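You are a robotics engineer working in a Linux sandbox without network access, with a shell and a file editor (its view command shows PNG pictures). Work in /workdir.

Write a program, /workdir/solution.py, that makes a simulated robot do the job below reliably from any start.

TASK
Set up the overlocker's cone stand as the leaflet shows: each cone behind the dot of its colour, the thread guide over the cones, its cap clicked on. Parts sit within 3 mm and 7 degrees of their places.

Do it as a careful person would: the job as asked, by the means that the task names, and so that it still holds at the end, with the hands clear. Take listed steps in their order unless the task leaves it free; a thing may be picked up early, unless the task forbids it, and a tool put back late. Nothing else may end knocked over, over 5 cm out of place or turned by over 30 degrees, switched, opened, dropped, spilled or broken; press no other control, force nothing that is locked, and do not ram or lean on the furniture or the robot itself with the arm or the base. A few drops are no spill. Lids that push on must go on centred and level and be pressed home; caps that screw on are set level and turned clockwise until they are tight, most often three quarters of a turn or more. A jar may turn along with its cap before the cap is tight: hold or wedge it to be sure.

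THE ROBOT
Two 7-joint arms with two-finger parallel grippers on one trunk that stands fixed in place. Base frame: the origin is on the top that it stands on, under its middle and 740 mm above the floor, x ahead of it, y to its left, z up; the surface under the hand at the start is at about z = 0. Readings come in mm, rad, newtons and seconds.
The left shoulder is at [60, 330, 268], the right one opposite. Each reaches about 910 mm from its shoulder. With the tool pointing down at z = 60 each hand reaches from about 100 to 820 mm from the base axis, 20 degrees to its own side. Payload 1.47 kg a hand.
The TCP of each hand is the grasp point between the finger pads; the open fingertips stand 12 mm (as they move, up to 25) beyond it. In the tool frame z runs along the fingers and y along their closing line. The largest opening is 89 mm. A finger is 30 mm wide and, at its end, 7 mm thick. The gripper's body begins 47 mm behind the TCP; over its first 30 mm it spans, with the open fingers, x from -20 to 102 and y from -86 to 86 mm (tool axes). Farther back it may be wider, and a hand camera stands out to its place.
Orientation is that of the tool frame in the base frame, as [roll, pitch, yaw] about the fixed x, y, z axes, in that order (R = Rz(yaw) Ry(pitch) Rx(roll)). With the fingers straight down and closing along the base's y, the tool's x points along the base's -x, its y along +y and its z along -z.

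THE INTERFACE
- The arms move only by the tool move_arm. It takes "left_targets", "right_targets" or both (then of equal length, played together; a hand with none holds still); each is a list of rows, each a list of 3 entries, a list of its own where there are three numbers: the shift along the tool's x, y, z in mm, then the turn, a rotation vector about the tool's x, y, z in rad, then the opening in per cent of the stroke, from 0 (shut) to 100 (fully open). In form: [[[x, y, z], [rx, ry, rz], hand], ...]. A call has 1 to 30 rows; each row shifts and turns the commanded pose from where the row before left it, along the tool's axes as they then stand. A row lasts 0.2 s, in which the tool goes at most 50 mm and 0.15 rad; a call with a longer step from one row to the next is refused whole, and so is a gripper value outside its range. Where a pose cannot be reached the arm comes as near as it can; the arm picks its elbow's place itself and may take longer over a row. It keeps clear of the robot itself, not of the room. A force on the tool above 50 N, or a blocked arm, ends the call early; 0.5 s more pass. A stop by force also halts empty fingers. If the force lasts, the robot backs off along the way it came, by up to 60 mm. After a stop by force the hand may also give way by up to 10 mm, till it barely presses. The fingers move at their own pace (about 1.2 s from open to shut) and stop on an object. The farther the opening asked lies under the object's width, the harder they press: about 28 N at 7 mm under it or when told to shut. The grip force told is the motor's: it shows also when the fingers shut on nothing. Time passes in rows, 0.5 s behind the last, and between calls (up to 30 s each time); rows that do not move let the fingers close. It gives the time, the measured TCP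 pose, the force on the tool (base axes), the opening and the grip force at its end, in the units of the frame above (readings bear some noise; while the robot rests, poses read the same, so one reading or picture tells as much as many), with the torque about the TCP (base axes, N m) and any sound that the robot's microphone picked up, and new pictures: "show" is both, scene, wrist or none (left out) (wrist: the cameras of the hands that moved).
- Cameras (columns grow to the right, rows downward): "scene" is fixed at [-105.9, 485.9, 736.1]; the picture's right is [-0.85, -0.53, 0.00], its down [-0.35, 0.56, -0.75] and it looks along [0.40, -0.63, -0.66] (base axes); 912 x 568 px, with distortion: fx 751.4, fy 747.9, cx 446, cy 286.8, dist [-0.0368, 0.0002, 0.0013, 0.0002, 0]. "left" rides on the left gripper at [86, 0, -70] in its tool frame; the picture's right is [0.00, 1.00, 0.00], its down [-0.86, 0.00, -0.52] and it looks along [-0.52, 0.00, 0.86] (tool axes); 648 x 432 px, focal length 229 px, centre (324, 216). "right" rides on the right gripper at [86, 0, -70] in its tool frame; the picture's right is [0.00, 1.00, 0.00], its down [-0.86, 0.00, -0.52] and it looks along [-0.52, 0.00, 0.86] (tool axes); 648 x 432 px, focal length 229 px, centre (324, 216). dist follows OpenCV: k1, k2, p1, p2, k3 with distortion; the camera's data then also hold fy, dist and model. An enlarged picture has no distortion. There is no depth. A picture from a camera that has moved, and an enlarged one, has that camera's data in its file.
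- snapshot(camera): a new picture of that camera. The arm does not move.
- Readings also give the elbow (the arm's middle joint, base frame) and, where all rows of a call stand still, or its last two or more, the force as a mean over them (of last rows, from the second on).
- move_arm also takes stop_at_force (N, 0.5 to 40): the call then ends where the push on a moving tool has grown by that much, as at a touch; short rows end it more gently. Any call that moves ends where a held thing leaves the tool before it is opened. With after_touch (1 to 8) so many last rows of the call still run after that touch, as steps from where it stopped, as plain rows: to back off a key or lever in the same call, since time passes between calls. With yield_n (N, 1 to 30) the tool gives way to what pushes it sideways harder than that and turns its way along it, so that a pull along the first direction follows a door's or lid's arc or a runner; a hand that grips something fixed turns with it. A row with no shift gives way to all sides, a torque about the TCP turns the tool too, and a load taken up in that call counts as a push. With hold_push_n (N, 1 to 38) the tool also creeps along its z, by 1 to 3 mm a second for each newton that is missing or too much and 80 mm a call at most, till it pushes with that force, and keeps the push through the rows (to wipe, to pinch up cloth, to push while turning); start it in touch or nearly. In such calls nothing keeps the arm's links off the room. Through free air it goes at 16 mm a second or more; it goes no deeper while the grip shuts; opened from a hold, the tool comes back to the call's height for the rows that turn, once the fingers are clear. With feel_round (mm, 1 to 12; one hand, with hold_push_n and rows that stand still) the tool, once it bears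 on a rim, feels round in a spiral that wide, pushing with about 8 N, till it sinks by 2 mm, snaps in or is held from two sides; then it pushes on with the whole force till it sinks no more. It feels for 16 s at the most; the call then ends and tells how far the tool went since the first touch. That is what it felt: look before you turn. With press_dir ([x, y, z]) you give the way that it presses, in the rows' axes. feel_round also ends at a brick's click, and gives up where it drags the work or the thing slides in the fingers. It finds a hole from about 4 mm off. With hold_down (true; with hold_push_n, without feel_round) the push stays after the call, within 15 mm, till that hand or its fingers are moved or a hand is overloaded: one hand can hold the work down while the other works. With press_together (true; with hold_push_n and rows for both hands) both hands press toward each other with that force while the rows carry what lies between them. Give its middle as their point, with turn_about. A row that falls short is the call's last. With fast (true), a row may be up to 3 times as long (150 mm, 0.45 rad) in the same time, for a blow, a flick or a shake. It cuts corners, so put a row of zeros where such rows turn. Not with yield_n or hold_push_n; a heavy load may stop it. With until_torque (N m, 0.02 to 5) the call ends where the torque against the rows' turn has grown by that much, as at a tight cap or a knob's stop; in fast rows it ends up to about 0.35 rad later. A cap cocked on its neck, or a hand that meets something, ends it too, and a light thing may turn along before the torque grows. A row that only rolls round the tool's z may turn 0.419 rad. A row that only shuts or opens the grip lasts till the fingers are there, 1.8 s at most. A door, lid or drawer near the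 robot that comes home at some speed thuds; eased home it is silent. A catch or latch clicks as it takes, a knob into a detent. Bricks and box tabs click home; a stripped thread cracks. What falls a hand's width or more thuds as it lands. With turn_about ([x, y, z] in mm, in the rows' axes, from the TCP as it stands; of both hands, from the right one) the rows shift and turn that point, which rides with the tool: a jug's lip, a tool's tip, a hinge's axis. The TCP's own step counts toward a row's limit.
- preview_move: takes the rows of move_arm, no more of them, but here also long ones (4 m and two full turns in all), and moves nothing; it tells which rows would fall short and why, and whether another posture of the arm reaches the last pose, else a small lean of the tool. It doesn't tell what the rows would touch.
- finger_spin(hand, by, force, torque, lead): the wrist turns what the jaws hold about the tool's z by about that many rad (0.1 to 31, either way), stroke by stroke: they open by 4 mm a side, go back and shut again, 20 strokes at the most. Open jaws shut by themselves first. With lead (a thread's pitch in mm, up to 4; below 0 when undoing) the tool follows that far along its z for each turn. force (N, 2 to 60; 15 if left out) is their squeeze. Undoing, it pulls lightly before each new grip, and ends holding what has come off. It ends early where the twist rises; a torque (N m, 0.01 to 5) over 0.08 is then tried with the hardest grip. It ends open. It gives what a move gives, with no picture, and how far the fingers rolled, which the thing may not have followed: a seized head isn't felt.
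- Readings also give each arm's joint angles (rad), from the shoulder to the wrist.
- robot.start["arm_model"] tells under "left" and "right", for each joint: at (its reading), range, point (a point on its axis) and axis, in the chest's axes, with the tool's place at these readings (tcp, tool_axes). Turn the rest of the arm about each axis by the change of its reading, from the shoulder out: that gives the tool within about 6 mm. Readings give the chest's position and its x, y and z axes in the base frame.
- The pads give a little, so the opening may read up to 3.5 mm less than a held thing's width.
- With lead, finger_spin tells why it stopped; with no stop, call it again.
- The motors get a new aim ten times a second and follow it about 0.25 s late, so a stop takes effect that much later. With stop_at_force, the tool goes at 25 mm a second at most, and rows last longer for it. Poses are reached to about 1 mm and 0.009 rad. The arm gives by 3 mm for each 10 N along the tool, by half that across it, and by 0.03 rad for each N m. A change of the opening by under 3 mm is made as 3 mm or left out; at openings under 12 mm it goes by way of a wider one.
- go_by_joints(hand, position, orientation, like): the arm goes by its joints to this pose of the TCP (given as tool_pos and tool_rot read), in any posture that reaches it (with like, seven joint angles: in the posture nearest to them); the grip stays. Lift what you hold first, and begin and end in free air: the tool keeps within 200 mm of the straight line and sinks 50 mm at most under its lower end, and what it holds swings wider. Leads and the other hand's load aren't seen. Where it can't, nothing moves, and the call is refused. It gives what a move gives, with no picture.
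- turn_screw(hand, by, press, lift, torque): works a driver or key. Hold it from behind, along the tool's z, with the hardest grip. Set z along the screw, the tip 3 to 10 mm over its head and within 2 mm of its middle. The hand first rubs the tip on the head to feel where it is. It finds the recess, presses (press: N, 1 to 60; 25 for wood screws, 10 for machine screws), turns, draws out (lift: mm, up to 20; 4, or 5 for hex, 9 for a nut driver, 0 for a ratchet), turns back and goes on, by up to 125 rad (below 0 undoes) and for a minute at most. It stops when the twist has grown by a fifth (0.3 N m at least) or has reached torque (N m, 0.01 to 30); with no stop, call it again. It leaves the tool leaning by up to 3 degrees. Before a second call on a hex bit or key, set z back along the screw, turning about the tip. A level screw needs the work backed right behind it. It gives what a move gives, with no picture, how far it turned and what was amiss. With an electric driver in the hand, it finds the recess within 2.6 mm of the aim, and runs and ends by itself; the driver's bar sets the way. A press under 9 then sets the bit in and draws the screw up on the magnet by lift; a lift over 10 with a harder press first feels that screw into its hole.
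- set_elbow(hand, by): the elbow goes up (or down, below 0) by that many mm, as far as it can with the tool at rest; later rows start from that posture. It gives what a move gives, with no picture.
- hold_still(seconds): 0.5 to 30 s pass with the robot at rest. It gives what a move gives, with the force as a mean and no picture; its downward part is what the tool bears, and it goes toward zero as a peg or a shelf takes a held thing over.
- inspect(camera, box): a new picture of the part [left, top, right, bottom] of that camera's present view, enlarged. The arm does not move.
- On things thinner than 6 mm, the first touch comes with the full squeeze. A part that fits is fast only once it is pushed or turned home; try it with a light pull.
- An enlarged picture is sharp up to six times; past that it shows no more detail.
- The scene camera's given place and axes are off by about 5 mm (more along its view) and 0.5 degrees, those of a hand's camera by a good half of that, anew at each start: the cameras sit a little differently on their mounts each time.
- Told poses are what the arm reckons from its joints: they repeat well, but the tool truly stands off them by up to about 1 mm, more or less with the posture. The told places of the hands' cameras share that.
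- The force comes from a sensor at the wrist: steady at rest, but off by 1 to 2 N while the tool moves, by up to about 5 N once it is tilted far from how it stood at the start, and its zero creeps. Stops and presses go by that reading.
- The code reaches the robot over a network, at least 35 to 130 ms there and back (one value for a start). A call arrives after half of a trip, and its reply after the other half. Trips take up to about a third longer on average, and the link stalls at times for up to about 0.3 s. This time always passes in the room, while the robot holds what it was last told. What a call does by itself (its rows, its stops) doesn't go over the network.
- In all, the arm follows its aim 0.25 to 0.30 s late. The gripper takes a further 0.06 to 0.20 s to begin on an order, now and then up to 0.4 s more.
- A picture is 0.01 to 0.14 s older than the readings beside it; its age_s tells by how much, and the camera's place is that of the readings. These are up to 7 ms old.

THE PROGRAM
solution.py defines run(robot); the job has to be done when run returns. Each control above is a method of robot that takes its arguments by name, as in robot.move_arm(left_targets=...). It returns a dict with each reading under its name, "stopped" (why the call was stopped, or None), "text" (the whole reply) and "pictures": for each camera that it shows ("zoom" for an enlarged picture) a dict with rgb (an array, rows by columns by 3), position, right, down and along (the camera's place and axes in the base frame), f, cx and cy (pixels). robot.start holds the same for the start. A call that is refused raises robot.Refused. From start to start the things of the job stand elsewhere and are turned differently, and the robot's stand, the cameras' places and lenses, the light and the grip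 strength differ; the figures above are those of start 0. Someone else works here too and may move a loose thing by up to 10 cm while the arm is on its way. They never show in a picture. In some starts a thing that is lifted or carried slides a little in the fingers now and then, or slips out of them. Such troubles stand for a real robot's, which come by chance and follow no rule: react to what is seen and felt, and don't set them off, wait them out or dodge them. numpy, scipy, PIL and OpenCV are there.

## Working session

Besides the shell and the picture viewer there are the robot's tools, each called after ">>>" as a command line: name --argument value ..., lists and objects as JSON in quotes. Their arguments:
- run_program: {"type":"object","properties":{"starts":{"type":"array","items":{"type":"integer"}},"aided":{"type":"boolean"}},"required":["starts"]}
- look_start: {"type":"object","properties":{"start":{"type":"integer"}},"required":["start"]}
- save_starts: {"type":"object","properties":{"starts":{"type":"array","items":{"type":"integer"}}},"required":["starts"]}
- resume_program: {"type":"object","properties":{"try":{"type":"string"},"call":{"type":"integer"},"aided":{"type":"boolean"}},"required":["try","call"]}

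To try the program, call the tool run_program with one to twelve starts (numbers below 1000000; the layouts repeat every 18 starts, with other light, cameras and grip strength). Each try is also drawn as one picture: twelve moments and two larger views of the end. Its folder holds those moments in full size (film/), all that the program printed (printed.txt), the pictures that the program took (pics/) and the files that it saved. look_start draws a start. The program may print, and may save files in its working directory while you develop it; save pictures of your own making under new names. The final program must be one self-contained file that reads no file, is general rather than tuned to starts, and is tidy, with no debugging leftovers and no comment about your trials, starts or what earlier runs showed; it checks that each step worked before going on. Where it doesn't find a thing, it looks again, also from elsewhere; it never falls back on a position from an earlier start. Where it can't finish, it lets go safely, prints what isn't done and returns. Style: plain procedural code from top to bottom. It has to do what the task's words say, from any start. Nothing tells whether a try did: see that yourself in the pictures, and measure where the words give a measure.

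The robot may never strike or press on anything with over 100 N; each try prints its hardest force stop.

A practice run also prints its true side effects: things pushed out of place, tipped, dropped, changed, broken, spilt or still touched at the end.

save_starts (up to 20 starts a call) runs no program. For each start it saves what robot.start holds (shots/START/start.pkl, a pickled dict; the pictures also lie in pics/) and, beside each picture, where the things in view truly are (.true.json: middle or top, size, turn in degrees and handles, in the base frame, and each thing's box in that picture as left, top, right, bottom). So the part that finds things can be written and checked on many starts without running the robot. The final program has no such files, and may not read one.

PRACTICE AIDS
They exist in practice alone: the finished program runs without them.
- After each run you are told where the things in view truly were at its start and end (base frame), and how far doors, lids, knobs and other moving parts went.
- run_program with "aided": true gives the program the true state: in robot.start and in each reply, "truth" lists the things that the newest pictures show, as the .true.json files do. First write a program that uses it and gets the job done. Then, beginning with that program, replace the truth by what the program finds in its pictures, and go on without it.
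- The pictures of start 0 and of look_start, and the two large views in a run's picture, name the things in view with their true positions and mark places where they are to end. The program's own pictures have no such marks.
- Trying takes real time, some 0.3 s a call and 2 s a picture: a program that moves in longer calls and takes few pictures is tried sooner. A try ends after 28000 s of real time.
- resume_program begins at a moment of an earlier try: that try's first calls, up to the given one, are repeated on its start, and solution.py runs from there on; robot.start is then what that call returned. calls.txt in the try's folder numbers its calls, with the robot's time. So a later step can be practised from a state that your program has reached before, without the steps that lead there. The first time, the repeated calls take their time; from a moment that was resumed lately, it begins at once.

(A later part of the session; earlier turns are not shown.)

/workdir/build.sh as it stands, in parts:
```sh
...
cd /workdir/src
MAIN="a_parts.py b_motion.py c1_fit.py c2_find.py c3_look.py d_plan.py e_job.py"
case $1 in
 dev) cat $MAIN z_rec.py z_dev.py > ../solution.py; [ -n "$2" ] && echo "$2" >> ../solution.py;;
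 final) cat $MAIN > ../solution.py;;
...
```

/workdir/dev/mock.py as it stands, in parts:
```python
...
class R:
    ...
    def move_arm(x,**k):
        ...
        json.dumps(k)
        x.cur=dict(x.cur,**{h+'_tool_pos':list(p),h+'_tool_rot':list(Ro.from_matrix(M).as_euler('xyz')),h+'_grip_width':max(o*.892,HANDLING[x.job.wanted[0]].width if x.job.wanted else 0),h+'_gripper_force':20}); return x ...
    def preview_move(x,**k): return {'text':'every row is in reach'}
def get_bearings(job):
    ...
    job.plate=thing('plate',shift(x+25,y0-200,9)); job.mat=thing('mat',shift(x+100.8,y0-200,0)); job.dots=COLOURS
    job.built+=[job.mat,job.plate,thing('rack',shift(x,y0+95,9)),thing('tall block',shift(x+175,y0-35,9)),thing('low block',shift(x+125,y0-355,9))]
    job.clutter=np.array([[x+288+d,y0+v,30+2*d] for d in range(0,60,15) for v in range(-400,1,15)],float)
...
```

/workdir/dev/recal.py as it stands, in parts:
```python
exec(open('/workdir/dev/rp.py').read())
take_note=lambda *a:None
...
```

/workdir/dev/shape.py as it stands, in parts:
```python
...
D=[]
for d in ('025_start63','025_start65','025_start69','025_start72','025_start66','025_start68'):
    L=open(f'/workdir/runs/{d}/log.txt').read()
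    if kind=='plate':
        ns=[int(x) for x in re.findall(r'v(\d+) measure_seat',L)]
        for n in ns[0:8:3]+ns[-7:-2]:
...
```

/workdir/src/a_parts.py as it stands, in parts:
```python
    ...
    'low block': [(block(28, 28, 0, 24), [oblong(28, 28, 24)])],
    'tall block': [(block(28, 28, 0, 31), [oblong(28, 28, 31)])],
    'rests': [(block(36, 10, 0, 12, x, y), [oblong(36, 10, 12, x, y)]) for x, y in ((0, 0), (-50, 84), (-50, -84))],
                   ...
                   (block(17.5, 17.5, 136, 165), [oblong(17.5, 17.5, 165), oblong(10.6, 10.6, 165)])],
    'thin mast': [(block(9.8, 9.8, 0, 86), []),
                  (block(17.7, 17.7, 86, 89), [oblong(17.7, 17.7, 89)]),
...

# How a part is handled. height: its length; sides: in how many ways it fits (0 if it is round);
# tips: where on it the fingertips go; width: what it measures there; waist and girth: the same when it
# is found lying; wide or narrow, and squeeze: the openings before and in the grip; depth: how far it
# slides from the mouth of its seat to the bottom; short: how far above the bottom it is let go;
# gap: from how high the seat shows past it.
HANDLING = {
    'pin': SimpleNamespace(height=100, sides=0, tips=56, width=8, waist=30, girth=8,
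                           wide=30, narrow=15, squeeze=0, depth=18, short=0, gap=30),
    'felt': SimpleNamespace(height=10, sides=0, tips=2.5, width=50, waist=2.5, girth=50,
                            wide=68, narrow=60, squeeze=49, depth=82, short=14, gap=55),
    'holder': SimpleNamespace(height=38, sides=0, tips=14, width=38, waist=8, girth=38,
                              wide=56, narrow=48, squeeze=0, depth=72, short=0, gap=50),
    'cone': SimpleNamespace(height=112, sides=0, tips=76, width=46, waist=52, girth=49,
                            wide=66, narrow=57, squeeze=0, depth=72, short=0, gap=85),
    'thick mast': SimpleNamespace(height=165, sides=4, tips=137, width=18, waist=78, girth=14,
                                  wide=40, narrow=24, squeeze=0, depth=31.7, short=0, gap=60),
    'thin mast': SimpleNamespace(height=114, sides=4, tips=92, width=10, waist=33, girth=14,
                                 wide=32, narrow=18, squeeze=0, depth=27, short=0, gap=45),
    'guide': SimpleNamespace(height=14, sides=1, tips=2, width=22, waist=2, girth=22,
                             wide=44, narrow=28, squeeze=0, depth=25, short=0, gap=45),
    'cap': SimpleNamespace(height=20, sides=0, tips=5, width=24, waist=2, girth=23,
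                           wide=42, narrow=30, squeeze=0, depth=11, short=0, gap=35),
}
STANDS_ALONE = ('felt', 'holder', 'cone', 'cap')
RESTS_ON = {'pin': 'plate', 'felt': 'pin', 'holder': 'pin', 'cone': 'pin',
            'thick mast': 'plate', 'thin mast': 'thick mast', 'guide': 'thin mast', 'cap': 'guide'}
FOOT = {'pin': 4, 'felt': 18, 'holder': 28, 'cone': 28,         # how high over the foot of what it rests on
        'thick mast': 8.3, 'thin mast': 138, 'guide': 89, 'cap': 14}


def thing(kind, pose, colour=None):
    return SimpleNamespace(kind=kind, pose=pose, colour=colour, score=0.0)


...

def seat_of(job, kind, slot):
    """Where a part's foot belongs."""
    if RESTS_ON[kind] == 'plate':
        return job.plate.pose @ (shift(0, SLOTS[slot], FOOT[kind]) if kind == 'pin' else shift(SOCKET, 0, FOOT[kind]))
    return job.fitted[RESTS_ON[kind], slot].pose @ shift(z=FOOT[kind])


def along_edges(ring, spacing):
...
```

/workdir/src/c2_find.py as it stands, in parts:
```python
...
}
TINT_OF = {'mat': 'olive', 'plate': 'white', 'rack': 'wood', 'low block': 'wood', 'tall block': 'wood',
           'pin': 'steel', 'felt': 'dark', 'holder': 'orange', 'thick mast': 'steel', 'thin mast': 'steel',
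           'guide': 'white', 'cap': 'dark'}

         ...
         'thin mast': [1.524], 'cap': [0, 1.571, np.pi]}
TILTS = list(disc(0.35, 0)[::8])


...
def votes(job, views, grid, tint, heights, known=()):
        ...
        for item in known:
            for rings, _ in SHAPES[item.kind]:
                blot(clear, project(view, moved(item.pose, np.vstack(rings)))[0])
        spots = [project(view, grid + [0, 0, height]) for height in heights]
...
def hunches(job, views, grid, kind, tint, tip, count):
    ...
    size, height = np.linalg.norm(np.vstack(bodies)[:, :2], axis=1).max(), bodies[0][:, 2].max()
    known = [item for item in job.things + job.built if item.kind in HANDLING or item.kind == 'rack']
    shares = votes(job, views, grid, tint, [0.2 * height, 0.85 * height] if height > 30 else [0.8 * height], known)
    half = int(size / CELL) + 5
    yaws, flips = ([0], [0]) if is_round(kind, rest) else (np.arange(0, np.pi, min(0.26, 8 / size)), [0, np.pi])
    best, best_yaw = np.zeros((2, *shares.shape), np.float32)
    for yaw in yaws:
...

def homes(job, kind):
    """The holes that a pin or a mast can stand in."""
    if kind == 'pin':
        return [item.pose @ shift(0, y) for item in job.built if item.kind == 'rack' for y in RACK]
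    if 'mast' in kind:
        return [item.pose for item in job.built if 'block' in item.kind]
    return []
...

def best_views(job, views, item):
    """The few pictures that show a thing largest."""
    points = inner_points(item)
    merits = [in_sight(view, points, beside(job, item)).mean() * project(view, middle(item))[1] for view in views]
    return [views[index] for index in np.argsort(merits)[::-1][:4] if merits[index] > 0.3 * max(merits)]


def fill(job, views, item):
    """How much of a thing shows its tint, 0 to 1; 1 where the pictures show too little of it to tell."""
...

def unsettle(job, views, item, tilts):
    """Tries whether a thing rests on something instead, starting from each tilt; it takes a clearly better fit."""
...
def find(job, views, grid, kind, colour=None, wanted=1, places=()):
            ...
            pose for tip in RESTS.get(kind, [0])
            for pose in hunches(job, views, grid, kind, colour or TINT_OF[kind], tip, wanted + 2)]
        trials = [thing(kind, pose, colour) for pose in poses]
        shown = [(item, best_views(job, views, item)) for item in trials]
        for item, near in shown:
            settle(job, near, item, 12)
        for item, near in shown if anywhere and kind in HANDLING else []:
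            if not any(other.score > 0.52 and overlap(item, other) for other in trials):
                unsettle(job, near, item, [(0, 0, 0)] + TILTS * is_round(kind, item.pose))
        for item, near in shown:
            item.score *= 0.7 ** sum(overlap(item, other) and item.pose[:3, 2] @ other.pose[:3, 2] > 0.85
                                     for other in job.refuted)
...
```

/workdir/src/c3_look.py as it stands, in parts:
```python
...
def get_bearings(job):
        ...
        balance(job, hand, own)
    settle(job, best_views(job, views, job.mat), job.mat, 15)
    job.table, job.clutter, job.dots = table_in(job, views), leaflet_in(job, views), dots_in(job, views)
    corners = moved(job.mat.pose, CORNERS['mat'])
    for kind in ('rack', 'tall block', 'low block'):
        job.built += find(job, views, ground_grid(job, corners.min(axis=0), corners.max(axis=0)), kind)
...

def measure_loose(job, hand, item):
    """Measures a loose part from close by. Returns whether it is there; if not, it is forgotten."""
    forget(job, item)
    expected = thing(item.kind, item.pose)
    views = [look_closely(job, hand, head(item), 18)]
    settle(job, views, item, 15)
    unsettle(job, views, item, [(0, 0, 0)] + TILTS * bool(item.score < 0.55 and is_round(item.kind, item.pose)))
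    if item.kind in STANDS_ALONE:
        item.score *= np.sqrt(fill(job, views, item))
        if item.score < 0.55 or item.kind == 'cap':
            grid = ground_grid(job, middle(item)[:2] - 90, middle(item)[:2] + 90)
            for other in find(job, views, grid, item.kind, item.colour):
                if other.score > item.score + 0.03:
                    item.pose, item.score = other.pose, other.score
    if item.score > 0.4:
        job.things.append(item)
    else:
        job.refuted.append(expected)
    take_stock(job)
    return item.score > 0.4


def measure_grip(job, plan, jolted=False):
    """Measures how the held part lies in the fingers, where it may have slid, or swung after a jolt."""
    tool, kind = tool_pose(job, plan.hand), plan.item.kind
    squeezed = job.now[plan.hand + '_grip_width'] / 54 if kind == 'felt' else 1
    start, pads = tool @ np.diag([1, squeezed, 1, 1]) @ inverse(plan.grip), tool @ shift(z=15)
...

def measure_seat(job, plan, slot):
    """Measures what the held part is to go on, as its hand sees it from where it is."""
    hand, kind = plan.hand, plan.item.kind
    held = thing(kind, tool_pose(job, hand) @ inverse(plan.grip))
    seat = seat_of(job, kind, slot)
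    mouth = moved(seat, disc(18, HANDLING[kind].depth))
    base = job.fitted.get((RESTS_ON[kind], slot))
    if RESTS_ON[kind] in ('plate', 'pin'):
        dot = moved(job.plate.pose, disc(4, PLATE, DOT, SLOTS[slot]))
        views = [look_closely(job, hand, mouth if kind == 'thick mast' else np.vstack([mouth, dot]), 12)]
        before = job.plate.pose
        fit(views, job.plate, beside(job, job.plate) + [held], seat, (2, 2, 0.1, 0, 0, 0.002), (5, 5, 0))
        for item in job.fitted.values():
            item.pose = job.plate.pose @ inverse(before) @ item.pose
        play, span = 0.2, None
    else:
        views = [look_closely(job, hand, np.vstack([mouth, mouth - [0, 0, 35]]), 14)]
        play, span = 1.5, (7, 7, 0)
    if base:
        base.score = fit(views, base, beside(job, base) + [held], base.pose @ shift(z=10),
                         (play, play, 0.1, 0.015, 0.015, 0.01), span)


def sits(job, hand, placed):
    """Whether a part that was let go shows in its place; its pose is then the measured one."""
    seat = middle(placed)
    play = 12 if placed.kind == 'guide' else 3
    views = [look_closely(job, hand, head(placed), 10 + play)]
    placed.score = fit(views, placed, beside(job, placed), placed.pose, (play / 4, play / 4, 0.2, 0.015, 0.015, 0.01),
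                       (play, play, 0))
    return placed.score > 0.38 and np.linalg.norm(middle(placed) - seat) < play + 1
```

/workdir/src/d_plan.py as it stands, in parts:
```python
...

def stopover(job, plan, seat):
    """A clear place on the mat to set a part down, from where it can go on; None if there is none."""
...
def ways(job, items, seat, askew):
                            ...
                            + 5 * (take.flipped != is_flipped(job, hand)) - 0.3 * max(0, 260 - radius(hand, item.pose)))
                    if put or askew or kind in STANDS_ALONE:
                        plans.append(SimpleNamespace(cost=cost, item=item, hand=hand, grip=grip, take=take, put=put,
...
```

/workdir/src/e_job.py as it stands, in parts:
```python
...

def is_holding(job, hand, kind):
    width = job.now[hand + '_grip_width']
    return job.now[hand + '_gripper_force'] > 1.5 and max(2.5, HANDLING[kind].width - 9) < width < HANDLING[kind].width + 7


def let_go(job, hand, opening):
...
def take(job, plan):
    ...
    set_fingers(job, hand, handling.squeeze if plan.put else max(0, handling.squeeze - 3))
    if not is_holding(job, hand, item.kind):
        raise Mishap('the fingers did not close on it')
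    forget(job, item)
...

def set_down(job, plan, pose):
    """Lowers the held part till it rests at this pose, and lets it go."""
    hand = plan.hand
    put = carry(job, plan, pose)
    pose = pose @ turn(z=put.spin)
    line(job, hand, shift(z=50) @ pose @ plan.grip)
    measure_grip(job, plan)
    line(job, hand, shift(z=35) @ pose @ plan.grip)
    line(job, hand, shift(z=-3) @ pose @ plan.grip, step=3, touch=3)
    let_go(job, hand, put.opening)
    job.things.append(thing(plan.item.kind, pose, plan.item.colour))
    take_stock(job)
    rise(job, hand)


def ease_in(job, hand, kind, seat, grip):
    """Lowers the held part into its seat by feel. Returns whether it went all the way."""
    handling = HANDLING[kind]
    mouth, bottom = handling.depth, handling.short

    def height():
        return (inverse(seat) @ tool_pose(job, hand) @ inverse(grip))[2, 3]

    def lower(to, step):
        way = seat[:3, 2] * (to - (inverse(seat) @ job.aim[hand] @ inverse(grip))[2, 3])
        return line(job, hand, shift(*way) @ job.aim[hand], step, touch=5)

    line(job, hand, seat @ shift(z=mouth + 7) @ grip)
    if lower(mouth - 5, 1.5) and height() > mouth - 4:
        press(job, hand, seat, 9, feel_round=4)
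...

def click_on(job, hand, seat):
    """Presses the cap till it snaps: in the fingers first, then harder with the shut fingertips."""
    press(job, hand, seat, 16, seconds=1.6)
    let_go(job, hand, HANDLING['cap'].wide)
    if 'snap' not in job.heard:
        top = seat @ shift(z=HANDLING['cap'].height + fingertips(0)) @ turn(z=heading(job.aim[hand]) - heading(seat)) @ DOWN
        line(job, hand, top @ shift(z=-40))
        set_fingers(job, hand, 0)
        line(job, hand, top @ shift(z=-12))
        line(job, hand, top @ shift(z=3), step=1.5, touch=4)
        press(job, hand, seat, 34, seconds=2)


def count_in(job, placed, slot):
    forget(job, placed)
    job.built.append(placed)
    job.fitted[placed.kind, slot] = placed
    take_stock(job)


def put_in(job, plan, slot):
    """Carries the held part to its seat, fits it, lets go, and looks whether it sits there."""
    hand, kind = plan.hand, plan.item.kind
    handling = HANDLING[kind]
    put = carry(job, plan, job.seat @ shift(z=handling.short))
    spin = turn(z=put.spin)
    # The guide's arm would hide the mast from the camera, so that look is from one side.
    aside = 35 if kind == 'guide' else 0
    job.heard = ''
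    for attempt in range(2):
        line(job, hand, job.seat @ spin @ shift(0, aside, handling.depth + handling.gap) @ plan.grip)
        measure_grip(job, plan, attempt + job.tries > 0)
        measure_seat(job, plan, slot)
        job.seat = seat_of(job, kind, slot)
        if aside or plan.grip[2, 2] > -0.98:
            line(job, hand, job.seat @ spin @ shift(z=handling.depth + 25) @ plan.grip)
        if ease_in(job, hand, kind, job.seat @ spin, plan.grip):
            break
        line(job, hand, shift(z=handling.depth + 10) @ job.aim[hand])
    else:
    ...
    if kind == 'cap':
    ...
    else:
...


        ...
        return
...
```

View /workdir/tmp/m.png

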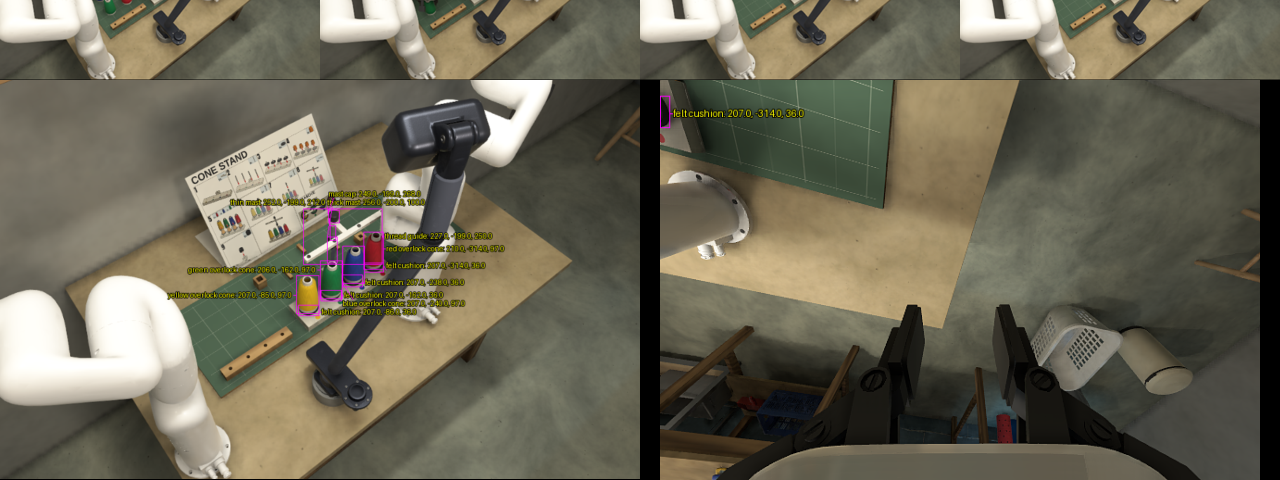

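```bash
cd /workdir && export OMP_NUM_THREADS=1 OPENBLAS_NUM_THREADS=1 && cp -r src tmp/src_025 && cat > tmp/e.py <<'E'
exec(open('dev/sub.py').read())
f='a_parts.py'
sub(f,"(block(28, 28, 0, 31), [oblong(28, 28, 31)])","(block(28, 28, 0, 30), [oblong(28, 28, 30)])")
s=open('src/'+f).read()
i=s.index('# How a part is handled.'); j=s.index('def thing(')
s=s[:i]+'''# How a part is handled. height: its length; sides: in how many ways it fits (0 if it is round);
# tips: where on it the fingertips go; width: what it measures there; waist and girth: the same when it
# is found lying; widest: the most that a good grip reads; wide or narrow, and squeeze: the openings
# before and in the grip; depth: how far it slides from the mouth of its seat to the bottom; short: how
# far above the bottom it is let go; gap: from how high the seat shows past it.
HANDLING = {
    'pin': SimpleNamespace(height=100, sides=0, tips=56, width=8, waist=30, girth=8, widest=11,
                           wide=30, narrow=15, squeeze=0, depth=18, short=0, gap=30),
    'felt': SimpleNamespace(height=10, sides=0, tips=2.5, width=50, waist=2.5, girth=50, widest=56,
                            wide=68, narrow=60, squeeze=49, depth=82, short=14, gap=55),
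    'holder': SimpleNamespace(height=38, sides=0, tips=14, width=38, waist=8, girth=38, widest=45,
                              wide=56, narrow=48, squeeze=0, depth=72, short=0, gap=50),
    'cone': SimpleNamespace(height=112, sides=0, tips=76, width=46, waist=52, girth=49, widest=56,
                            wide=66, narrow=57, squeeze=0, depth=72, short=0, gap=85),
    'thick mast': SimpleNamespace(height=165, sides=4, tips=137, width=18, waist=78, girth=14, widest=20.5,
                                  wide=40, narrow=24, squeeze=0, depth=31.7, short=0, gap=60),
    'thin mast': SimpleNamespace(height=114, sides=4, tips=92, width=10, waist=33, girth=14, widest=12.5,
                                 wide=32, narrow=18, squeeze=0, depth=27, short=0, gap=45),
    'guide': SimpleNamespace(height=14, sides=1, tips=2, width=22, waist=2, girth=22, widest=25,
                             wide=44, narrow=28, squeeze=0, depth=25, short=0, gap=45),
    'cap': SimpleNamespace(height=20, sides=0, tips=5, width=24, waist=2, girth=23, widest=27,
                           wide=42, narrow=30, squeeze=0, depth=11, short=0, gap=35),
}
STANDS_ALONE = ('felt', 'holder', 'cone', 'cap')
COMES_IN = {'pin': 'rack', 'thick mast': 'tall block', 'thin mast': 'low block', 'guide': 'rests'}
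RESTS_ON = {'pin': 'plate', 'felt': 'pin', 'holder': 'pin', 'cone': 'plate',
            'thick mast': 'plate', 'thin mast': 'thick mast', 'guide': 'thin mast', 'cap': 'guide'}
FOOT = {'pin': 4, 'felt': 18, 'holder': 28, 'cone': 32,         # how high over the foot of what it rests on
        'thick mast': 8.3, 'thin mast': 138, 'guide': 89, 'cap': 14}
SAG = np.array([-7, 0, 0, 0, -0.07, 0])     # how the guide's weight leans it within the play of the masts


'''+s[j:]
open('src/'+f,'w').write(s)
subdef(f,'seat_of','''
def seat_of(job, kind, slot):
    """Where a part's foot belongs."""
    if RESTS_ON[kind] != 'plate':
        return job.fitted[RESTS_ON[kind], slot].pose @ shift(z=FOOT[kind])
    return job.plate.pose @ (shift(SOCKET, 0, FOOT[kind]) if kind == 'thick mast' else shift(0, SLOTS[slot], FOOT[kind]))
''')

f='c2_find.py'
sub(f,"""TINT_OF = {'mat': 'olive', 'plate': 'white', 'rack': 'wood', 'low block': 'wood', 'tall block': 'wood',
           'pin': 'steel', 'felt': 'dark', 'holder': 'orange', 'thick mast': 'steel', 'thin mast': 'steel',
           'guide': 'white', 'cap': 'dark'}""","""TINT_OF = {'mat': 'olive', 'plate': 'white', 'rack': 'wood', 'low block': 'wood', 'tall block': 'wood',
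           'rests': 'wood', 'pin': 'steel', 'felt': 'dark', 'holder': 'orange', 'thick mast': 'steel',
           'thin mast': 'steel', 'guide': 'white', 'cap': 'dark'}""")
sub(f,"""            for rings, _ in SHAPES[item.kind]:
                blot(clear""","""            for rings, _ in SHAPES[item.kind][item.kind in ('mat', 'plate'):]:
                blot(clear""")
sub(f,"""    known = [item for item in job.things + job.built if item.kind in HANDLING or item.kind == 'rack']
    shares = votes(job, views, grid, tint, [0.2 * height, 0.85 * height] if height > 30 else [0.8 * height], known)""",
"""    heights = [0.2 * height, 0.85 * height] if height > 30 else [0.8 * height]
    shares = votes(job, views, grid, tint, heights, job.things + job.built)""")
sub(f,"""    best, best_yaw = np.zeros""","""    if kind in COMES_IN.values():
        yaws = [heading(job.plate.pose)]        # the wooden stands lie square with the plate
    best, best_yaw = np.zeros""")
subdef(f,'homes','''
def homes(job, kind):
    """Where a kind of part stands in its wooden stand."""
    spots = [shift(0, y) for y in RACK] if kind == 'pin' else [shift(z=12 * (kind == 'guide'))]
    return [item.pose @ spot for item in job.built if item.kind == COMES_IN.get(kind) for spot in spots]
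''')
subdef(f,'best_views','''
def best_views(job, views, item):
    """The few pictures that show a good part of a thing largest."""
    points = inner_points(item)
    shares = np.array([in_sight(view, points, beside(job, item)).mean() for view in views])
    merits = shares * (shares > 0.3) * [project(view, middle(item))[1] for view in views]
    return [views[index] for index in np.argsort(merits)[::-1][:4] if merits[index] > 0.3 * merits.max()]
''')
subdef(f,'settle','''
def land(job, item):
    """Moves a thing up or down till it rests on what is under it. Returns by how much."""
    points = moved(item.pose, SKINS[item.kind])
    lift = -points[:, 2].min()
    for other in job.things + job.built:
        corners = moved(other.pose, CORNERS[other.kind])
        if (corners.min(axis=0) < points.max(axis=0))[:2].all() and (corners.max(axis=0) > points.min(axis=0))[:2].all():
            for planes in BODIES[other.kind]:
                x, y, z = other.pose[:3, :3] @ planes[:, :3].T
                outside = moved(inverse(other.pose), points) @ planes[:, :3].T + planes[:, 3] + 3 * np.hypot(x, y)
                upward = z > -0.01
                ways_out = -outside / np.where(upward, np.maximum(z, 0.01), z)
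                top, bottom = ways_out[:, upward].min(axis=1), ways_out[:, ~upward].max(axis=1)
                lift = top[(top > bottom) & (bottom < 15)].max(initial=lift)
    item.pose = shift(z=lift) @ item.pose
    return abs(lift)


def settle(job, views, item, span, lies_free, tilted=False):
    """Fits a thing at about the lean that it is thought to have. One that lies free must rest on something."""
    spin, others = 0.1 * (not is_round(item.kind, item.pose)), beside(job, item)
    slack = (3, 3, 4, 0.15, 0.15, spin) if tilted else (3, 3, 0.4, 0.008, 0.008, spin)
    item.score = fit(views, item, others, shift(*middle(item)), slack, (span, span, 0))
    lift = land(job, item) if lies_free else 0
    if 1 < lift < 30:
        slack = (3, 3, 0.4, 0.01 + 0.03 * tilted, 0.01 + 0.03 * tilted, spin)
        item.score = fit(views, item, others, shift(*middle(item)), slack, (2 + lift, 2 + lift, 0))
        lift = land(job, item)
    item.score *= lift < 3.5
''')
subdef(f,'unsettle','''
def unsettle(job, views, item, guess):
    """Tries whether a thing leans on something instead, from several tilts; it takes a clearly better fit."""
    centre, to_beat = shift(*middle(thing(item.kind, guess))), item.score + 0.03
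    size = 0.35 if item.kind in STANDS_ALONE else 0.15
    for tilt in [(0, 0, 0), *disc(size, 0)[::8]]:
        trial = thing(item.kind, centre @ turn(*tilt) @ inverse(centre) @ guess)
        settle(job, views, trial, 10, True, True)
        if trial.score > to_beat:
            item.pose, item.score, to_beat = trial.pose, trial.score, trial.score
        if trial.score > 0.58:
            break
''')
sub(f,"TILTS = list(disc(0.35, 0)[::8])\n","")
sub(f,"""        shown = [(item, best_views(job, views, item)) for item in trials]
        for item, near in shown:
            settle(job, near, item, 12)
        for item, near in shown if anywhere and kind in HANDLING else []:
            if not any(other.score > 0.52 and overlap(item, other) for other in trials):
                unsettle(job, near, item, [(0, 0, 0)] + TILTS * is_round(kind, item.pose))
""","""        shown = [(item, best_views(job, views, item)) for item in trials]
        lie_free = anywhere and kind in HANDLING
        for item, near in shown:
            settle(job, near, item, 12, lie_free)
        for (item, near), guess in zip(shown, poses):
            if lie_free and near and not any(other.score > 0.52 and overlap(item, other) for other in trials):
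                unsettle(job, near, item, guess)
""")
sub(f,"tip, wanted + 2)]","tip, wanted + 3)]")

f='c3_look.py'
sub(f,"job.mat), job.mat, 15)","job.mat), job.mat, 15, False)")
sub(f,"for kind in ('rack', 'tall block', 'low block'):","for kind in COMES_IN.values():")
subdef(f,'measure_loose','''
def measure_loose(job, hand, item):
    """Measures a loose part from close by. Returns whether it is there; if not, it is forgotten."""
    forget(job, item)
    expected = thing(item.kind, item.pose)
    views = [look_closely(job, hand, head(item), 18)]
    lies_free = item.kind in STANDS_ALONE or item.kind == 'guide' or lean(item.pose) > 0.9
    settle(job, views, item, 15, lies_free)
    if not lies_free:
        item.score = fit(views, item, beside(job, item), item.pose @ shift(z=10), (0.5, 0.5, 0.2, 0.02, 0.02, 0.05))
    elif item.score < 0.62:
        unsettle(job, views, item, expected.pose)
    if item.kind in STANDS_ALONE:
        item.score *= np.sqrt(fill(job, views, item))
    if lies_free and (item.score < 0.55 or item.kind == 'cap'):
        grid = ground_grid(job, middle(expected)[:2] - 120, middle(expected)[:2] + 120)
        for other in find(job, views, grid, item.kind, item.colour):
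            if other.score > item.score + 0.03:
                item.pose, item.score = other.pose, other.score
    if item.score > 0.42:
        job.things.append(item)
    else:
        job.refuted.append(expected)
    take_stock(job)
    return item.score > 0.42
''')
subdef(f,'measure_seat','''
def measure_seat(job, plan, slot):
    """Measures what the held part is to go on, as its hand sees it from where it is."""
    hand, kind = plan.hand, plan.item.kind
    held = thing(kind, tool_pose(job, hand) @ inverse(plan.grip))
    seat = seat_of(job, kind, slot)
    mouth = moved(seat, disc(18, HANDLING[kind].depth))
    base = job.fitted.get((RESTS_ON[kind], slot))
    if RESTS_ON[kind] in ('plate', 'pin'):
        mark = disc(42, PLATE, -8, SLOTS[slot]) if kind == 'cone' else disc(4, PLATE, DOT, SLOTS[slot])
        points = mouth if kind == 'thick mast' else np.vstack([mouth, moved(job.plate.pose, mark)])
        views = [look_closely(job, hand, points, 12)]
        before = job.plate.pose
        fit(views, job.plate, beside(job, job.plate) + [held], seat, (2, 2, 0.1, 0, 0, 0.002), (5, 5, 0))
        for item in job.fitted.values():
            item.pose = job.plate.pose @ inverse(before) @ item.pose
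        play, span = 0.2, None
    else:
        views = [look_closely(job, hand, np.vstack([mouth, mouth - [0, 0, 35]]), 14)]
        play, span = 1.5, (8, 8, 0)
    if base:
        base.score = fit(views, base, beside(job, base) + [held], base.pose @ shift(z=10),
                         (play, play, 0.1, 0.015, 0.015, 0.01), span)
    job.seat = seat_of(job, kind, slot)
''')
subdef(f,'sits','''
def sits(job, hand, placed):
    """Whether a part that was let go shows in its place; its pose is then the measured one."""
    play = 8 if placed.kind == 'guide' else 3
    if placed.kind == 'guide':
        placed.pose = change_in(placed.pose, SAG) @ placed.pose
    seat = middle(placed)
    views = [look_closely(job, hand, head(placed), 10 + play)]
    placed.score = fit(views, placed, beside(job, placed), placed.pose, (play / 4, play / 4, 0.2, 0.015, 0.015, 0.01),
                       (play, play, 0))
    return placed.score > 0.38 and np.linalg.norm(middle(placed) - seat) < play + 1
''')
E
python3 tmp/e.py && cat > tmp/a.py <<'E'
exec(open('dev/rp.py').read())
import re
ims=[]
for d in ('025_start63','025_start65','025_start66','025_start69','025_start72'):
    L=open(f'runs/{d}/log.txt').read()
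    n=int(re.search(r'v(\d+) sits \[0s\] guide',L).group(1))
    name,job,a=restore(path(d,n)); p0=a[1].pose; ok=sits(job,*a); g=a[1]; print(d,ds(g),(inverse(p0)@g.pose)[:3,3],rv(inverse(p0)@g.pose),ok); ims.append(draw(VIEWS[0],[g]))
    m=int(re.search(r'v(\d+) measure_seat',L[L.index('== cap'):]).group(1))
    name,job,a=restore(path(d,m)); b=job.fitted['guide',0]; b.pose=g.pose; measure_seat(job,*a); print('   seat',ds(b),(inverse(p0)@b.pose)[:3,3],rv(inverse(p0)@b.pose))
    ims.append(draw(VIEWS[0],[b,thing('thin mast',b.pose@turn(y=.03)@shift(z=-89))],[b]))
sheet(ims[::2]+ims[1::2],5,0.6)
E
python3 tmp/a.py
```

```text
025_start63 guide(252,-200,244) L0.09 s0.62 [-5.6  0.   0. ] [  0.  -10.   -0.3] True
   seat guide(251,-200,243) L0.11 s0.60 [-6.8 -0.1 -0.1] [  0.  -11.8  -0.3]
025_start65 guide(251,98,245) L0.09 s0.74 [-5.5 -0.7  0.1] [ 0.  -9.3  0.2] True
   seat guide(251,100,244) L0.11 s0.67 [-5.8  0.8  0. ] [ -0.1 -10.5   0.3]
025_start66 guide(253,-200,244) L0.10 s0.65 [-5.3 -0.6  0. ] [-0.2 -9.9  0. ] True
   seat guide(252,-201,243) L0.11 s0.59 [-6.2 -1.  -0.1] [ -0.3 -11.4   0.2]
025_start69 guide(255,-151,245) L0.09 s0.61 [-2.6 -0.   0.2] [ 0.7 -9.6  0.3] True
   seat guide(253,-151,244) L0.11 s0.58 [-3.9 -0.   0.1] [  0.5 -11.6   0.3]
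025_start72 guide(200,-200,245) L0.09 s0.72 [-5.2  0.1  0.1] [-0.4 -9.  -0.1] True
   seat guide(200,-200,244) L0.10 s0.73 [-5.  -0.1  0.1] [ -2.  -10.   -0.3]
```

View /workdir/tmp/m.png

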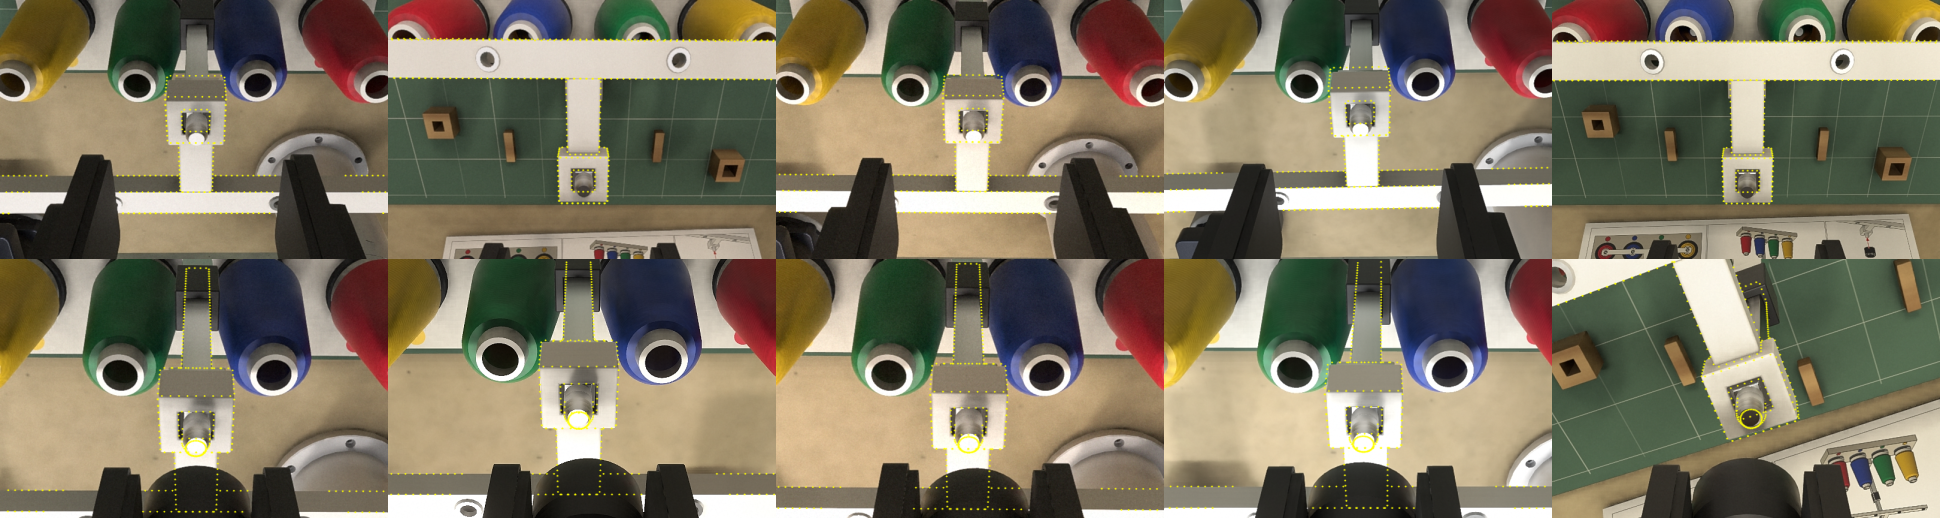

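```bash
cd /workdir && export OMP_NUM_THREADS=1 OPENBLAS_NUM_THREADS=1 && cat > tmp/e.py <<'E'
exec(open('dev/sub.py').read())
f='a_parts.py'
sub(f,"'guide': 'thin mast', 'cap': 'guide'}","'guide': 'thin mast', 'cap': 'thin mast'}")
sub(f,"'guide': 89, 'cap': 14}","'guide': 89, 'cap': 103}")
sub(f,"SAG = np.array([-7, 0, 0, 0, -0.07, 0]) ","SAG = np.array([-6, 0, 0, 0, -0.1, 0])  ")
f='c3_look.py'
sub(f,"play, span = 1.5, (8, 8, 0)","play, span = 1.5, (4, 4, 0) if kind == 'cap' else (7, 7, 0)")
sub(f,"""                       (play, play, 0))
    return placed.score""","""                       (play, play, 0))
    if placed.kind == 'guide':
        foot = seat_of(job, 'thick mast', 0)
        x, y, z = moved(inverse(foot), placed.pose[:3, 3])
        job.fitted['thin mast', 0].pose = foot @ turn(-y / z, x / z) @ shift(z=FOOT['thin mast'])
    return placed.score""")

f='d_plan.py'
subdef(f,'stopover','''
def clear_places(job, plan, rests, seat):
    """Poses on the mat that have room for a part in one of these ways to rest, the handiest first."""
    length, width, top = CORNERS['mat'].max(axis=0) - [38, 38, 0]
    spots = moved(job.mat.pose, [[x, y, top] for x in np.linspace(-length, length, 7) for y in np.linspace(-width, width, 25)])
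    taken = KDTree(np.vstack([points[:, :2] for item, points in job.skins if item is not plan.item]))
    detour = sum(np.linalg.norm(spots[:, :2] - pose[:2, 3], axis=1) for pose in (plan.item.pose, seat))
    spots = spots[np.argsort(detour / 20 - np.minimum(taken.query(spots[:, :2])[0], 70))]
    for pose in [shift(*spot) @ rest for spot in [*spots[:12], *spots[12::3]] for rest in rests]:
        points = moved(pose, SKINS[plan.item.kind][::3])
        if taken.query(points[:, :2])[0].min() > 12 and np.ptp(ground(job, points)) < 1:
            put = stances(job, plan.hand, plan.item.kind, pose, plan.grip, plan.item).get(plan.take.flipped)
            if put:
                yield pose, put


def rests_in(kind, grip):
    """The ways in which a part can be put on the mat in this grip."""
    if stands_up(kind, grip):
        return [np.eye(4)]
    tips = [0] if kind == 'guide' else [tip for tip in RESTS.get(kind, []) if 1 < tip < 2]
    return [turn(z=yaw) @ resting(kind, tip) for tip in tips for yaw in np.arange(8) * np.pi / 4]


def stopover(job, plan, seat):
    """A clear place on the mat to set a part down, from where it can go on; None if there is none."""
    options = []
    for pose, put in clear_places(job, plan, rests_in(plan.item.kind, plan.grip), seat):
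        onward = plan_part(job, [thing(plan.item.kind, pose)], seat, plan.stops - 1)
        if onward:
            options.append((put.cost + onward.cost, pose))
        if len(options) == 4:
            break
    return min(options, key=lambda option: option[0], default=(0, None))[1]
''')
sub(f,"if put or askew or kind in STANDS_ALONE:","if put or askew or kind in STANDS_ALONE or kind == 'guide':")

f='e_job.py'
subdef(f,'is_holding','''
def is_holding(job, hand, kind):
    narrowest = max(2.5, HANDLING[kind].width - 9)
    return job.now[hand + '_gripper_force'] > 1.5 and narrowest < job.now[hand + '_grip_width'] < HANDLING[kind].widest
''')
sub(f,"""    if not is_holding(job, hand, item.kind):
        raise Mishap('the fingers did not close on it')""","""    job.now = job.robot.hold_still(seconds=0.8)
    if not is_holding(job, hand, item.kind):
        raise Mishap('the fingers did not close on it as they should')""")
subdef(f,'set_down','''
def set_down(job, plan, pose):
    """Lowers the held part till it rests at this pose, and lets it go."""
    hand, kind = plan.hand, plan.item.kind
    put = carry(job, plan, pose)
    pose = pose @ turn(z=put.spin)
    line(job, hand, shift(z=50) @ pose @ plan.grip)
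    measure_grip(job, plan)
    if lean(pose) < 0.5 and any(apart(home, pose) < 6 for home in homes(job, kind)) and kind != 'guide':
        ease_in(job, hand, kind, pose, plan.grip)
    else:
        line(job, hand, shift(z=35) @ pose @ plan.grip)
        line(job, hand, shift(z=-3) @ pose @ plan.grip, step=3, touch=3)
    let_go(job, hand, put.opening)
    job.things.append(thing(kind, pose, plan.item.colour))
    take_stock(job)
    rise(job, hand)


def put_back(job, plan):
    """Sets the held part down where it came from, or else on a clear piece of the mat."""
    kind, pose = plan.item.kind, plan.item.pose
    rise(job, plan.hand, hang_of(plan.grip))
    take_stock(job)
    if job.tries > 3 or plan.take.flipped not in stances(job, plan.hand, kind, pose, plan.grip):
        rests = rests_in(kind, plan.grip) + [np.eye(4)]
        pose = next(clear_places(job, plan, rests, job.aim[plan.hand]), [pose])[0]
    set_down(job, plan, pose)
''')
subdef(f,'click_on','''
def click_on(job, hand, seat):
    """Presses the held cap till it snaps. Returns whether it did."""
    for force in (16, 26):
        if 'snap' not in job.heard:
            press(job, hand, seat, force, seconds=1.6)
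    return 'snap' in job.heard


def true_up(job, plan, slot, spin):
    """Centres a held cone, which has play on its holder, now that it shows right beside the plate."""
    for _ in range(2):
        measure_grip(job, plan)
        measure_seat(job, plan, slot)
        goal = job.seat @ spin @ plan.grip
        if apart(goal, tool_pose(job, plan.hand)) < 0.9:
            return
        line(job, plan.hand, shift(z=5) @ goal, step=3, touch=6)
        line(job, plan.hand, shift(z=-4) @ goal, step=1.5, touch=4)
''')
subdef(f,'put_in','''
def put_in(job, plan, slot):
    """Carries the held part to its seat, fits it, lets go, and looks whether it sits there."""
    hand, kind = plan.hand, plan.item.kind
    handling = HANDLING[kind]
    put = carry(job, plan, job.seat @ shift(z=handling.short))
    spin = turn(z=put.spin)
    # The guide's arm would hide the mast from the camera, so that look is from one side.
    aside = 35 if kind == 'guide' else 0
    job.heard = ''
    for attempt in range(2):
        line(job, hand, job.seat @ spin @ shift(0, aside, handling.depth + handling.gap) @ plan.grip)
        measure_grip(job, plan, attempt + job.tries > 0)
        measure_seat(job, plan, slot)
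        if aside or plan.grip[2, 2] > -0.98:
            line(job, hand, job.seat @ spin @ shift(z=handling.depth + 25) @ plan.grip)
        is_in = ease_in(job, hand, kind, job.seat @ spin, plan.grip)
        if kind == 'cap':
            is_in = 'snap' in job.heard or is_in and click_on(job, hand, job.seat)
        if is_in:
            break
        line(job, hand, shift(z=handling.depth + 15) @ job.aim[hand])
    else:
        raise Mishap('it does not go into its seat')
    if kind == 'cone':
        true_up(job, plan, slot, spin)
    let_go(job, hand, put.opening)
    placed = thing(kind, job.seat, plan.item.colour)
    top = job.seat[2, 3] + max(handling.height, handling.depth)
    line(job, hand, shift(z=top + 65 - job.aim[hand][2, 3]) @ job.aim[hand])
    if not sits(job, hand, placed) and kind != 'cap':
        raise Mishap('it does not sit in its place')
    count_in(job, placed, slot)
    rise(job, hand)
''')
sub(f,"""        rise(job, plan.hand, hang_of(plan.grip))
        if job.tries >= 3:
            set_down(job, plan, plan.item.pose)
        return""","""        rise(job, plan.hand, hang_of(plan.grip))
        if job.tries >= 3:
            put_back(job, plan)
        return""")
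sub(f,"""        if lean(item.pose) < 0.15 and np.linalg.norm(item.pose[:3, 3] - job.seat[:3, 3]) < (12 if item.kind == 'guide' else 4):
""","""        is_there = np.linalg.norm(item.pose[:3, 3] - job.seat[:3, 3]) < (12 if item.kind == 'guide' else 4)
        if is_there and lean(item.pose) < 0.15 and item.score > 0.42 and item.kind != 'cap':
""")
sub(f,"for _ in range(24):","for _ in range(36):")
sub(f,"""            if job.held:
                rise(job, job.held.hand, hang_of(job.held.grip))
                set_down(job, job.held, job.held.item.pose)
""","""            if job.held:
                job.tries += 2
                put_back(job, job.held)
""")
sub(f,"""    elif 'snap' not in job.heard:
        print('The cap is on, but no click was heard.')
""","")
sub(f,"held=None,\n","held=None, tries=0,\n")

f='z_rec.py'
sub(f,"            if name=='get_bearings': m+=","""            if name in('measure_loose','sits','measure_grip','look_around','survey'):
                T=[t for r in _REP if r for t in (r.get('truth') or [])]; w=job.wanted
                T={tuple(t['centre']):t for t in T if _NAME[w[0]] in t['name'] and (not w[1] or w[1] in t['name'])}
                it=a[1] if p0 is not None else thing(w[0],tool_pose(job,a[0].hand)@inverse(a[0].grip)) if name=='measure_grip' else None
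                if it and T:
                    c=moved(it.pose,(CORNERS[it.kind].min(axis=0)+CORNERS[it.kind].max(axis=0))/2); t=min(T.values(),key=lambda t:np.linalg.norm(c-t['centre']))
                    m+=' ERR %s tilt %.0f/%s'%(c-t['centre'],np.degrees(lean(it.pose)),t['tilt'])
                    if name=='sits': m+=' TRUE %s'%(list(map(int,t['centre'])),)
                elif T: m+=' TRUE '+' '.join('%s/%s'%(tuple(map(int,k)),t['tilt']) for k,t in T.items() if not any(b.kind==w[0] and np.linalg.norm(middle(b)[:2]-k[:2])<8 for b in job.built))
            if name=='get_bearings': m+=""")
sub(f,"_S=[]; _fit0=fit","_NAME={'pin':'spool pin','felt':'felt','holder':'holder','cone':'overlock cone','thick mast':'thick','thin mast':'thin','guide':'guide','cap':'cap'}\n_S=[]; _fit0=fit")
f='z_dev.py'
sub(f,"elif name not in('snapshot','inspect'):","elif name not in('snapshot','inspect','hold_still'):")
E
python3 tmp/e.py && python3 - <<'E'
import re
s=open('/workdir/dev/mock.py').read()
s=s.replace("    def preview_move(x,**k)","    def hold_still(x,**k): return x.cur\n    def preview_move(x,**k)")
s=s.replace("h+'_gripper_force':20}); return x.cur","h+'_gripper_force':20,'heard':'snap'}); return x.cur")
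s=s.replace("thing('low block',shift(x+125,y0-355,9))]","thing('low block',shift(x+125,y0-355,9)),thing('rests',shift(x+205,y0-200,9))]")
open('/workdir/dev/mock.py','w').write(s)
E
python3 dev/mock.py 0 | tail -4; cat > dev/first.py <<'E'
"""first.py: redo fixtures + first take_note on cached bearings"""
exec(open('/workdir/dev/rp.py').read())
for f in sys.argv[1:]:
    job,V=pickle.load(open(f'/workdir/tmp/bear_{f}.pkl','rb')); job.built=job.built[:2]; job.things=[]; t=time.time()
    corners=moved(job.mat.pose,CORNERS['mat'])
    for kind in COMES_IN.values(): job.built+=find(job,V,ground_grid(job,corners.min(axis=0),corners.max(axis=0)),kind)
    take_note(job,V,*REACH)
    print(f,'%.0fs'%(time.time()-t),' '.join('%s%s %.2f'%(b.kind[:4],(inverse(job.plate.pose)@b.pose)[:2,3].round(),b.score) for b in job.built[2:]))
    from collections import Counter
    n=Counter(i.kind for i in job.things); print('   missing',{k:c-n[k] for k,c in dict(cone=4,holder=4,felt=4,pin=4,guide=1,cap=1,**{'thin mast':1,'thick mast':1}).items() if n[k]!=c},'|',' '.join(ds(i) for i in job.things if i.score<.42 or lean(i.pose)>.06))
E
(python3 dev/first.py 025_start63 025_start65 025_start66 025_start64 > tmp/r1.txt 2>&1 &  python3 dev/first.py 025_start68 025_start69 025_start72 025_start73 > tmp/r2.txt 2>&1; wait); cat tmp/r1.txt tmp/r2.txt
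```

```text
 take guide [ 337. -200.   26.] L0.0 h-0.0 right cost 14 flip False put toollean 0.00 pitch 0.00
 take cap [ 372.  -560.    21.5] L0.0 h-0.0 right cost 3 flip False put toollean 0.00 pitch -0.00
The cone stand is set up.
8s
025_start63 58s rack[-24. 294.] 0.55 tall[151. 164.] 0.56 low [ 100. -155.] 0.53
   missing {} | guide(388,-200,23) L0.17 s0.50 felt(320,-633,13) L0.33 s0.51
025_start65 67s rack[-24. 293.] 0.41 tall[151. 164.] 0.52 low [  99. -155.] 0.61
   missing {} | cone/y(433,343,63) s0.38 guide(388,98,25) L0.18 s0.39 cap(405,-342,15) L0.27 s0.50
025_start66 65s rack[-25. 294.] 0.55 tall[149. 164.] 0.51 low [ 100. -155.] 0.59
   missing {'felt': 1} | guide(387,-202,21) L0.10 s0.43
025_start64 70s rack[-27. 295.] 0.47 tall[148. 164.] 0.55 low [  99. -154.] 0.54
   missing {} | holder(485,-593,29) L0.30 s0.50 guide(386,-199,27) L0.22 s0.43 felt(336,-637,12) L0.27 s0.41 thin mast(355,-353,52) s0.39 pin(233,172,59) s0.40 cap(424,-591,19) s0.41
025_start68 67s rack[-26. 294.] 0.53 tall[149. 164.] 0.57 low [ 100. -155.] 0.61
   missing {} | guide(387,-99,21) L0.12 s0.40 felt(179,-326,13) L0.23 s0.57
025_start69 62s rack[-25. 294.] 0.50 tall[149. 165.] 0.53 low [ 100. -155.] 0.67
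   missing {} | guide(388,-149,21) L0.12 s0.43 pin(233,65,58) s0.38
025_start72 66s rack[-25. 295.] 0.52 tall[148. 165.] 0.55 low [  99. -155.] 0.52
   missing {'felt': 2} | guide(338,-200,21) L0.10 s0.38 thin mast(307,-356,52) s0.39
025_start73 76s rack[-26. 295.] 0.52 tall[148. 164.] 0.54 low [  99. -156.] 0.51
   missing {'felt': 1} | guide(338,-200,15) L0.20 s0.37 felt(172,-638,12) L0.30 s0.51 thin mast(307,-354,51) s0.37 cap(386,-657,12) L1.57 s0.41
```

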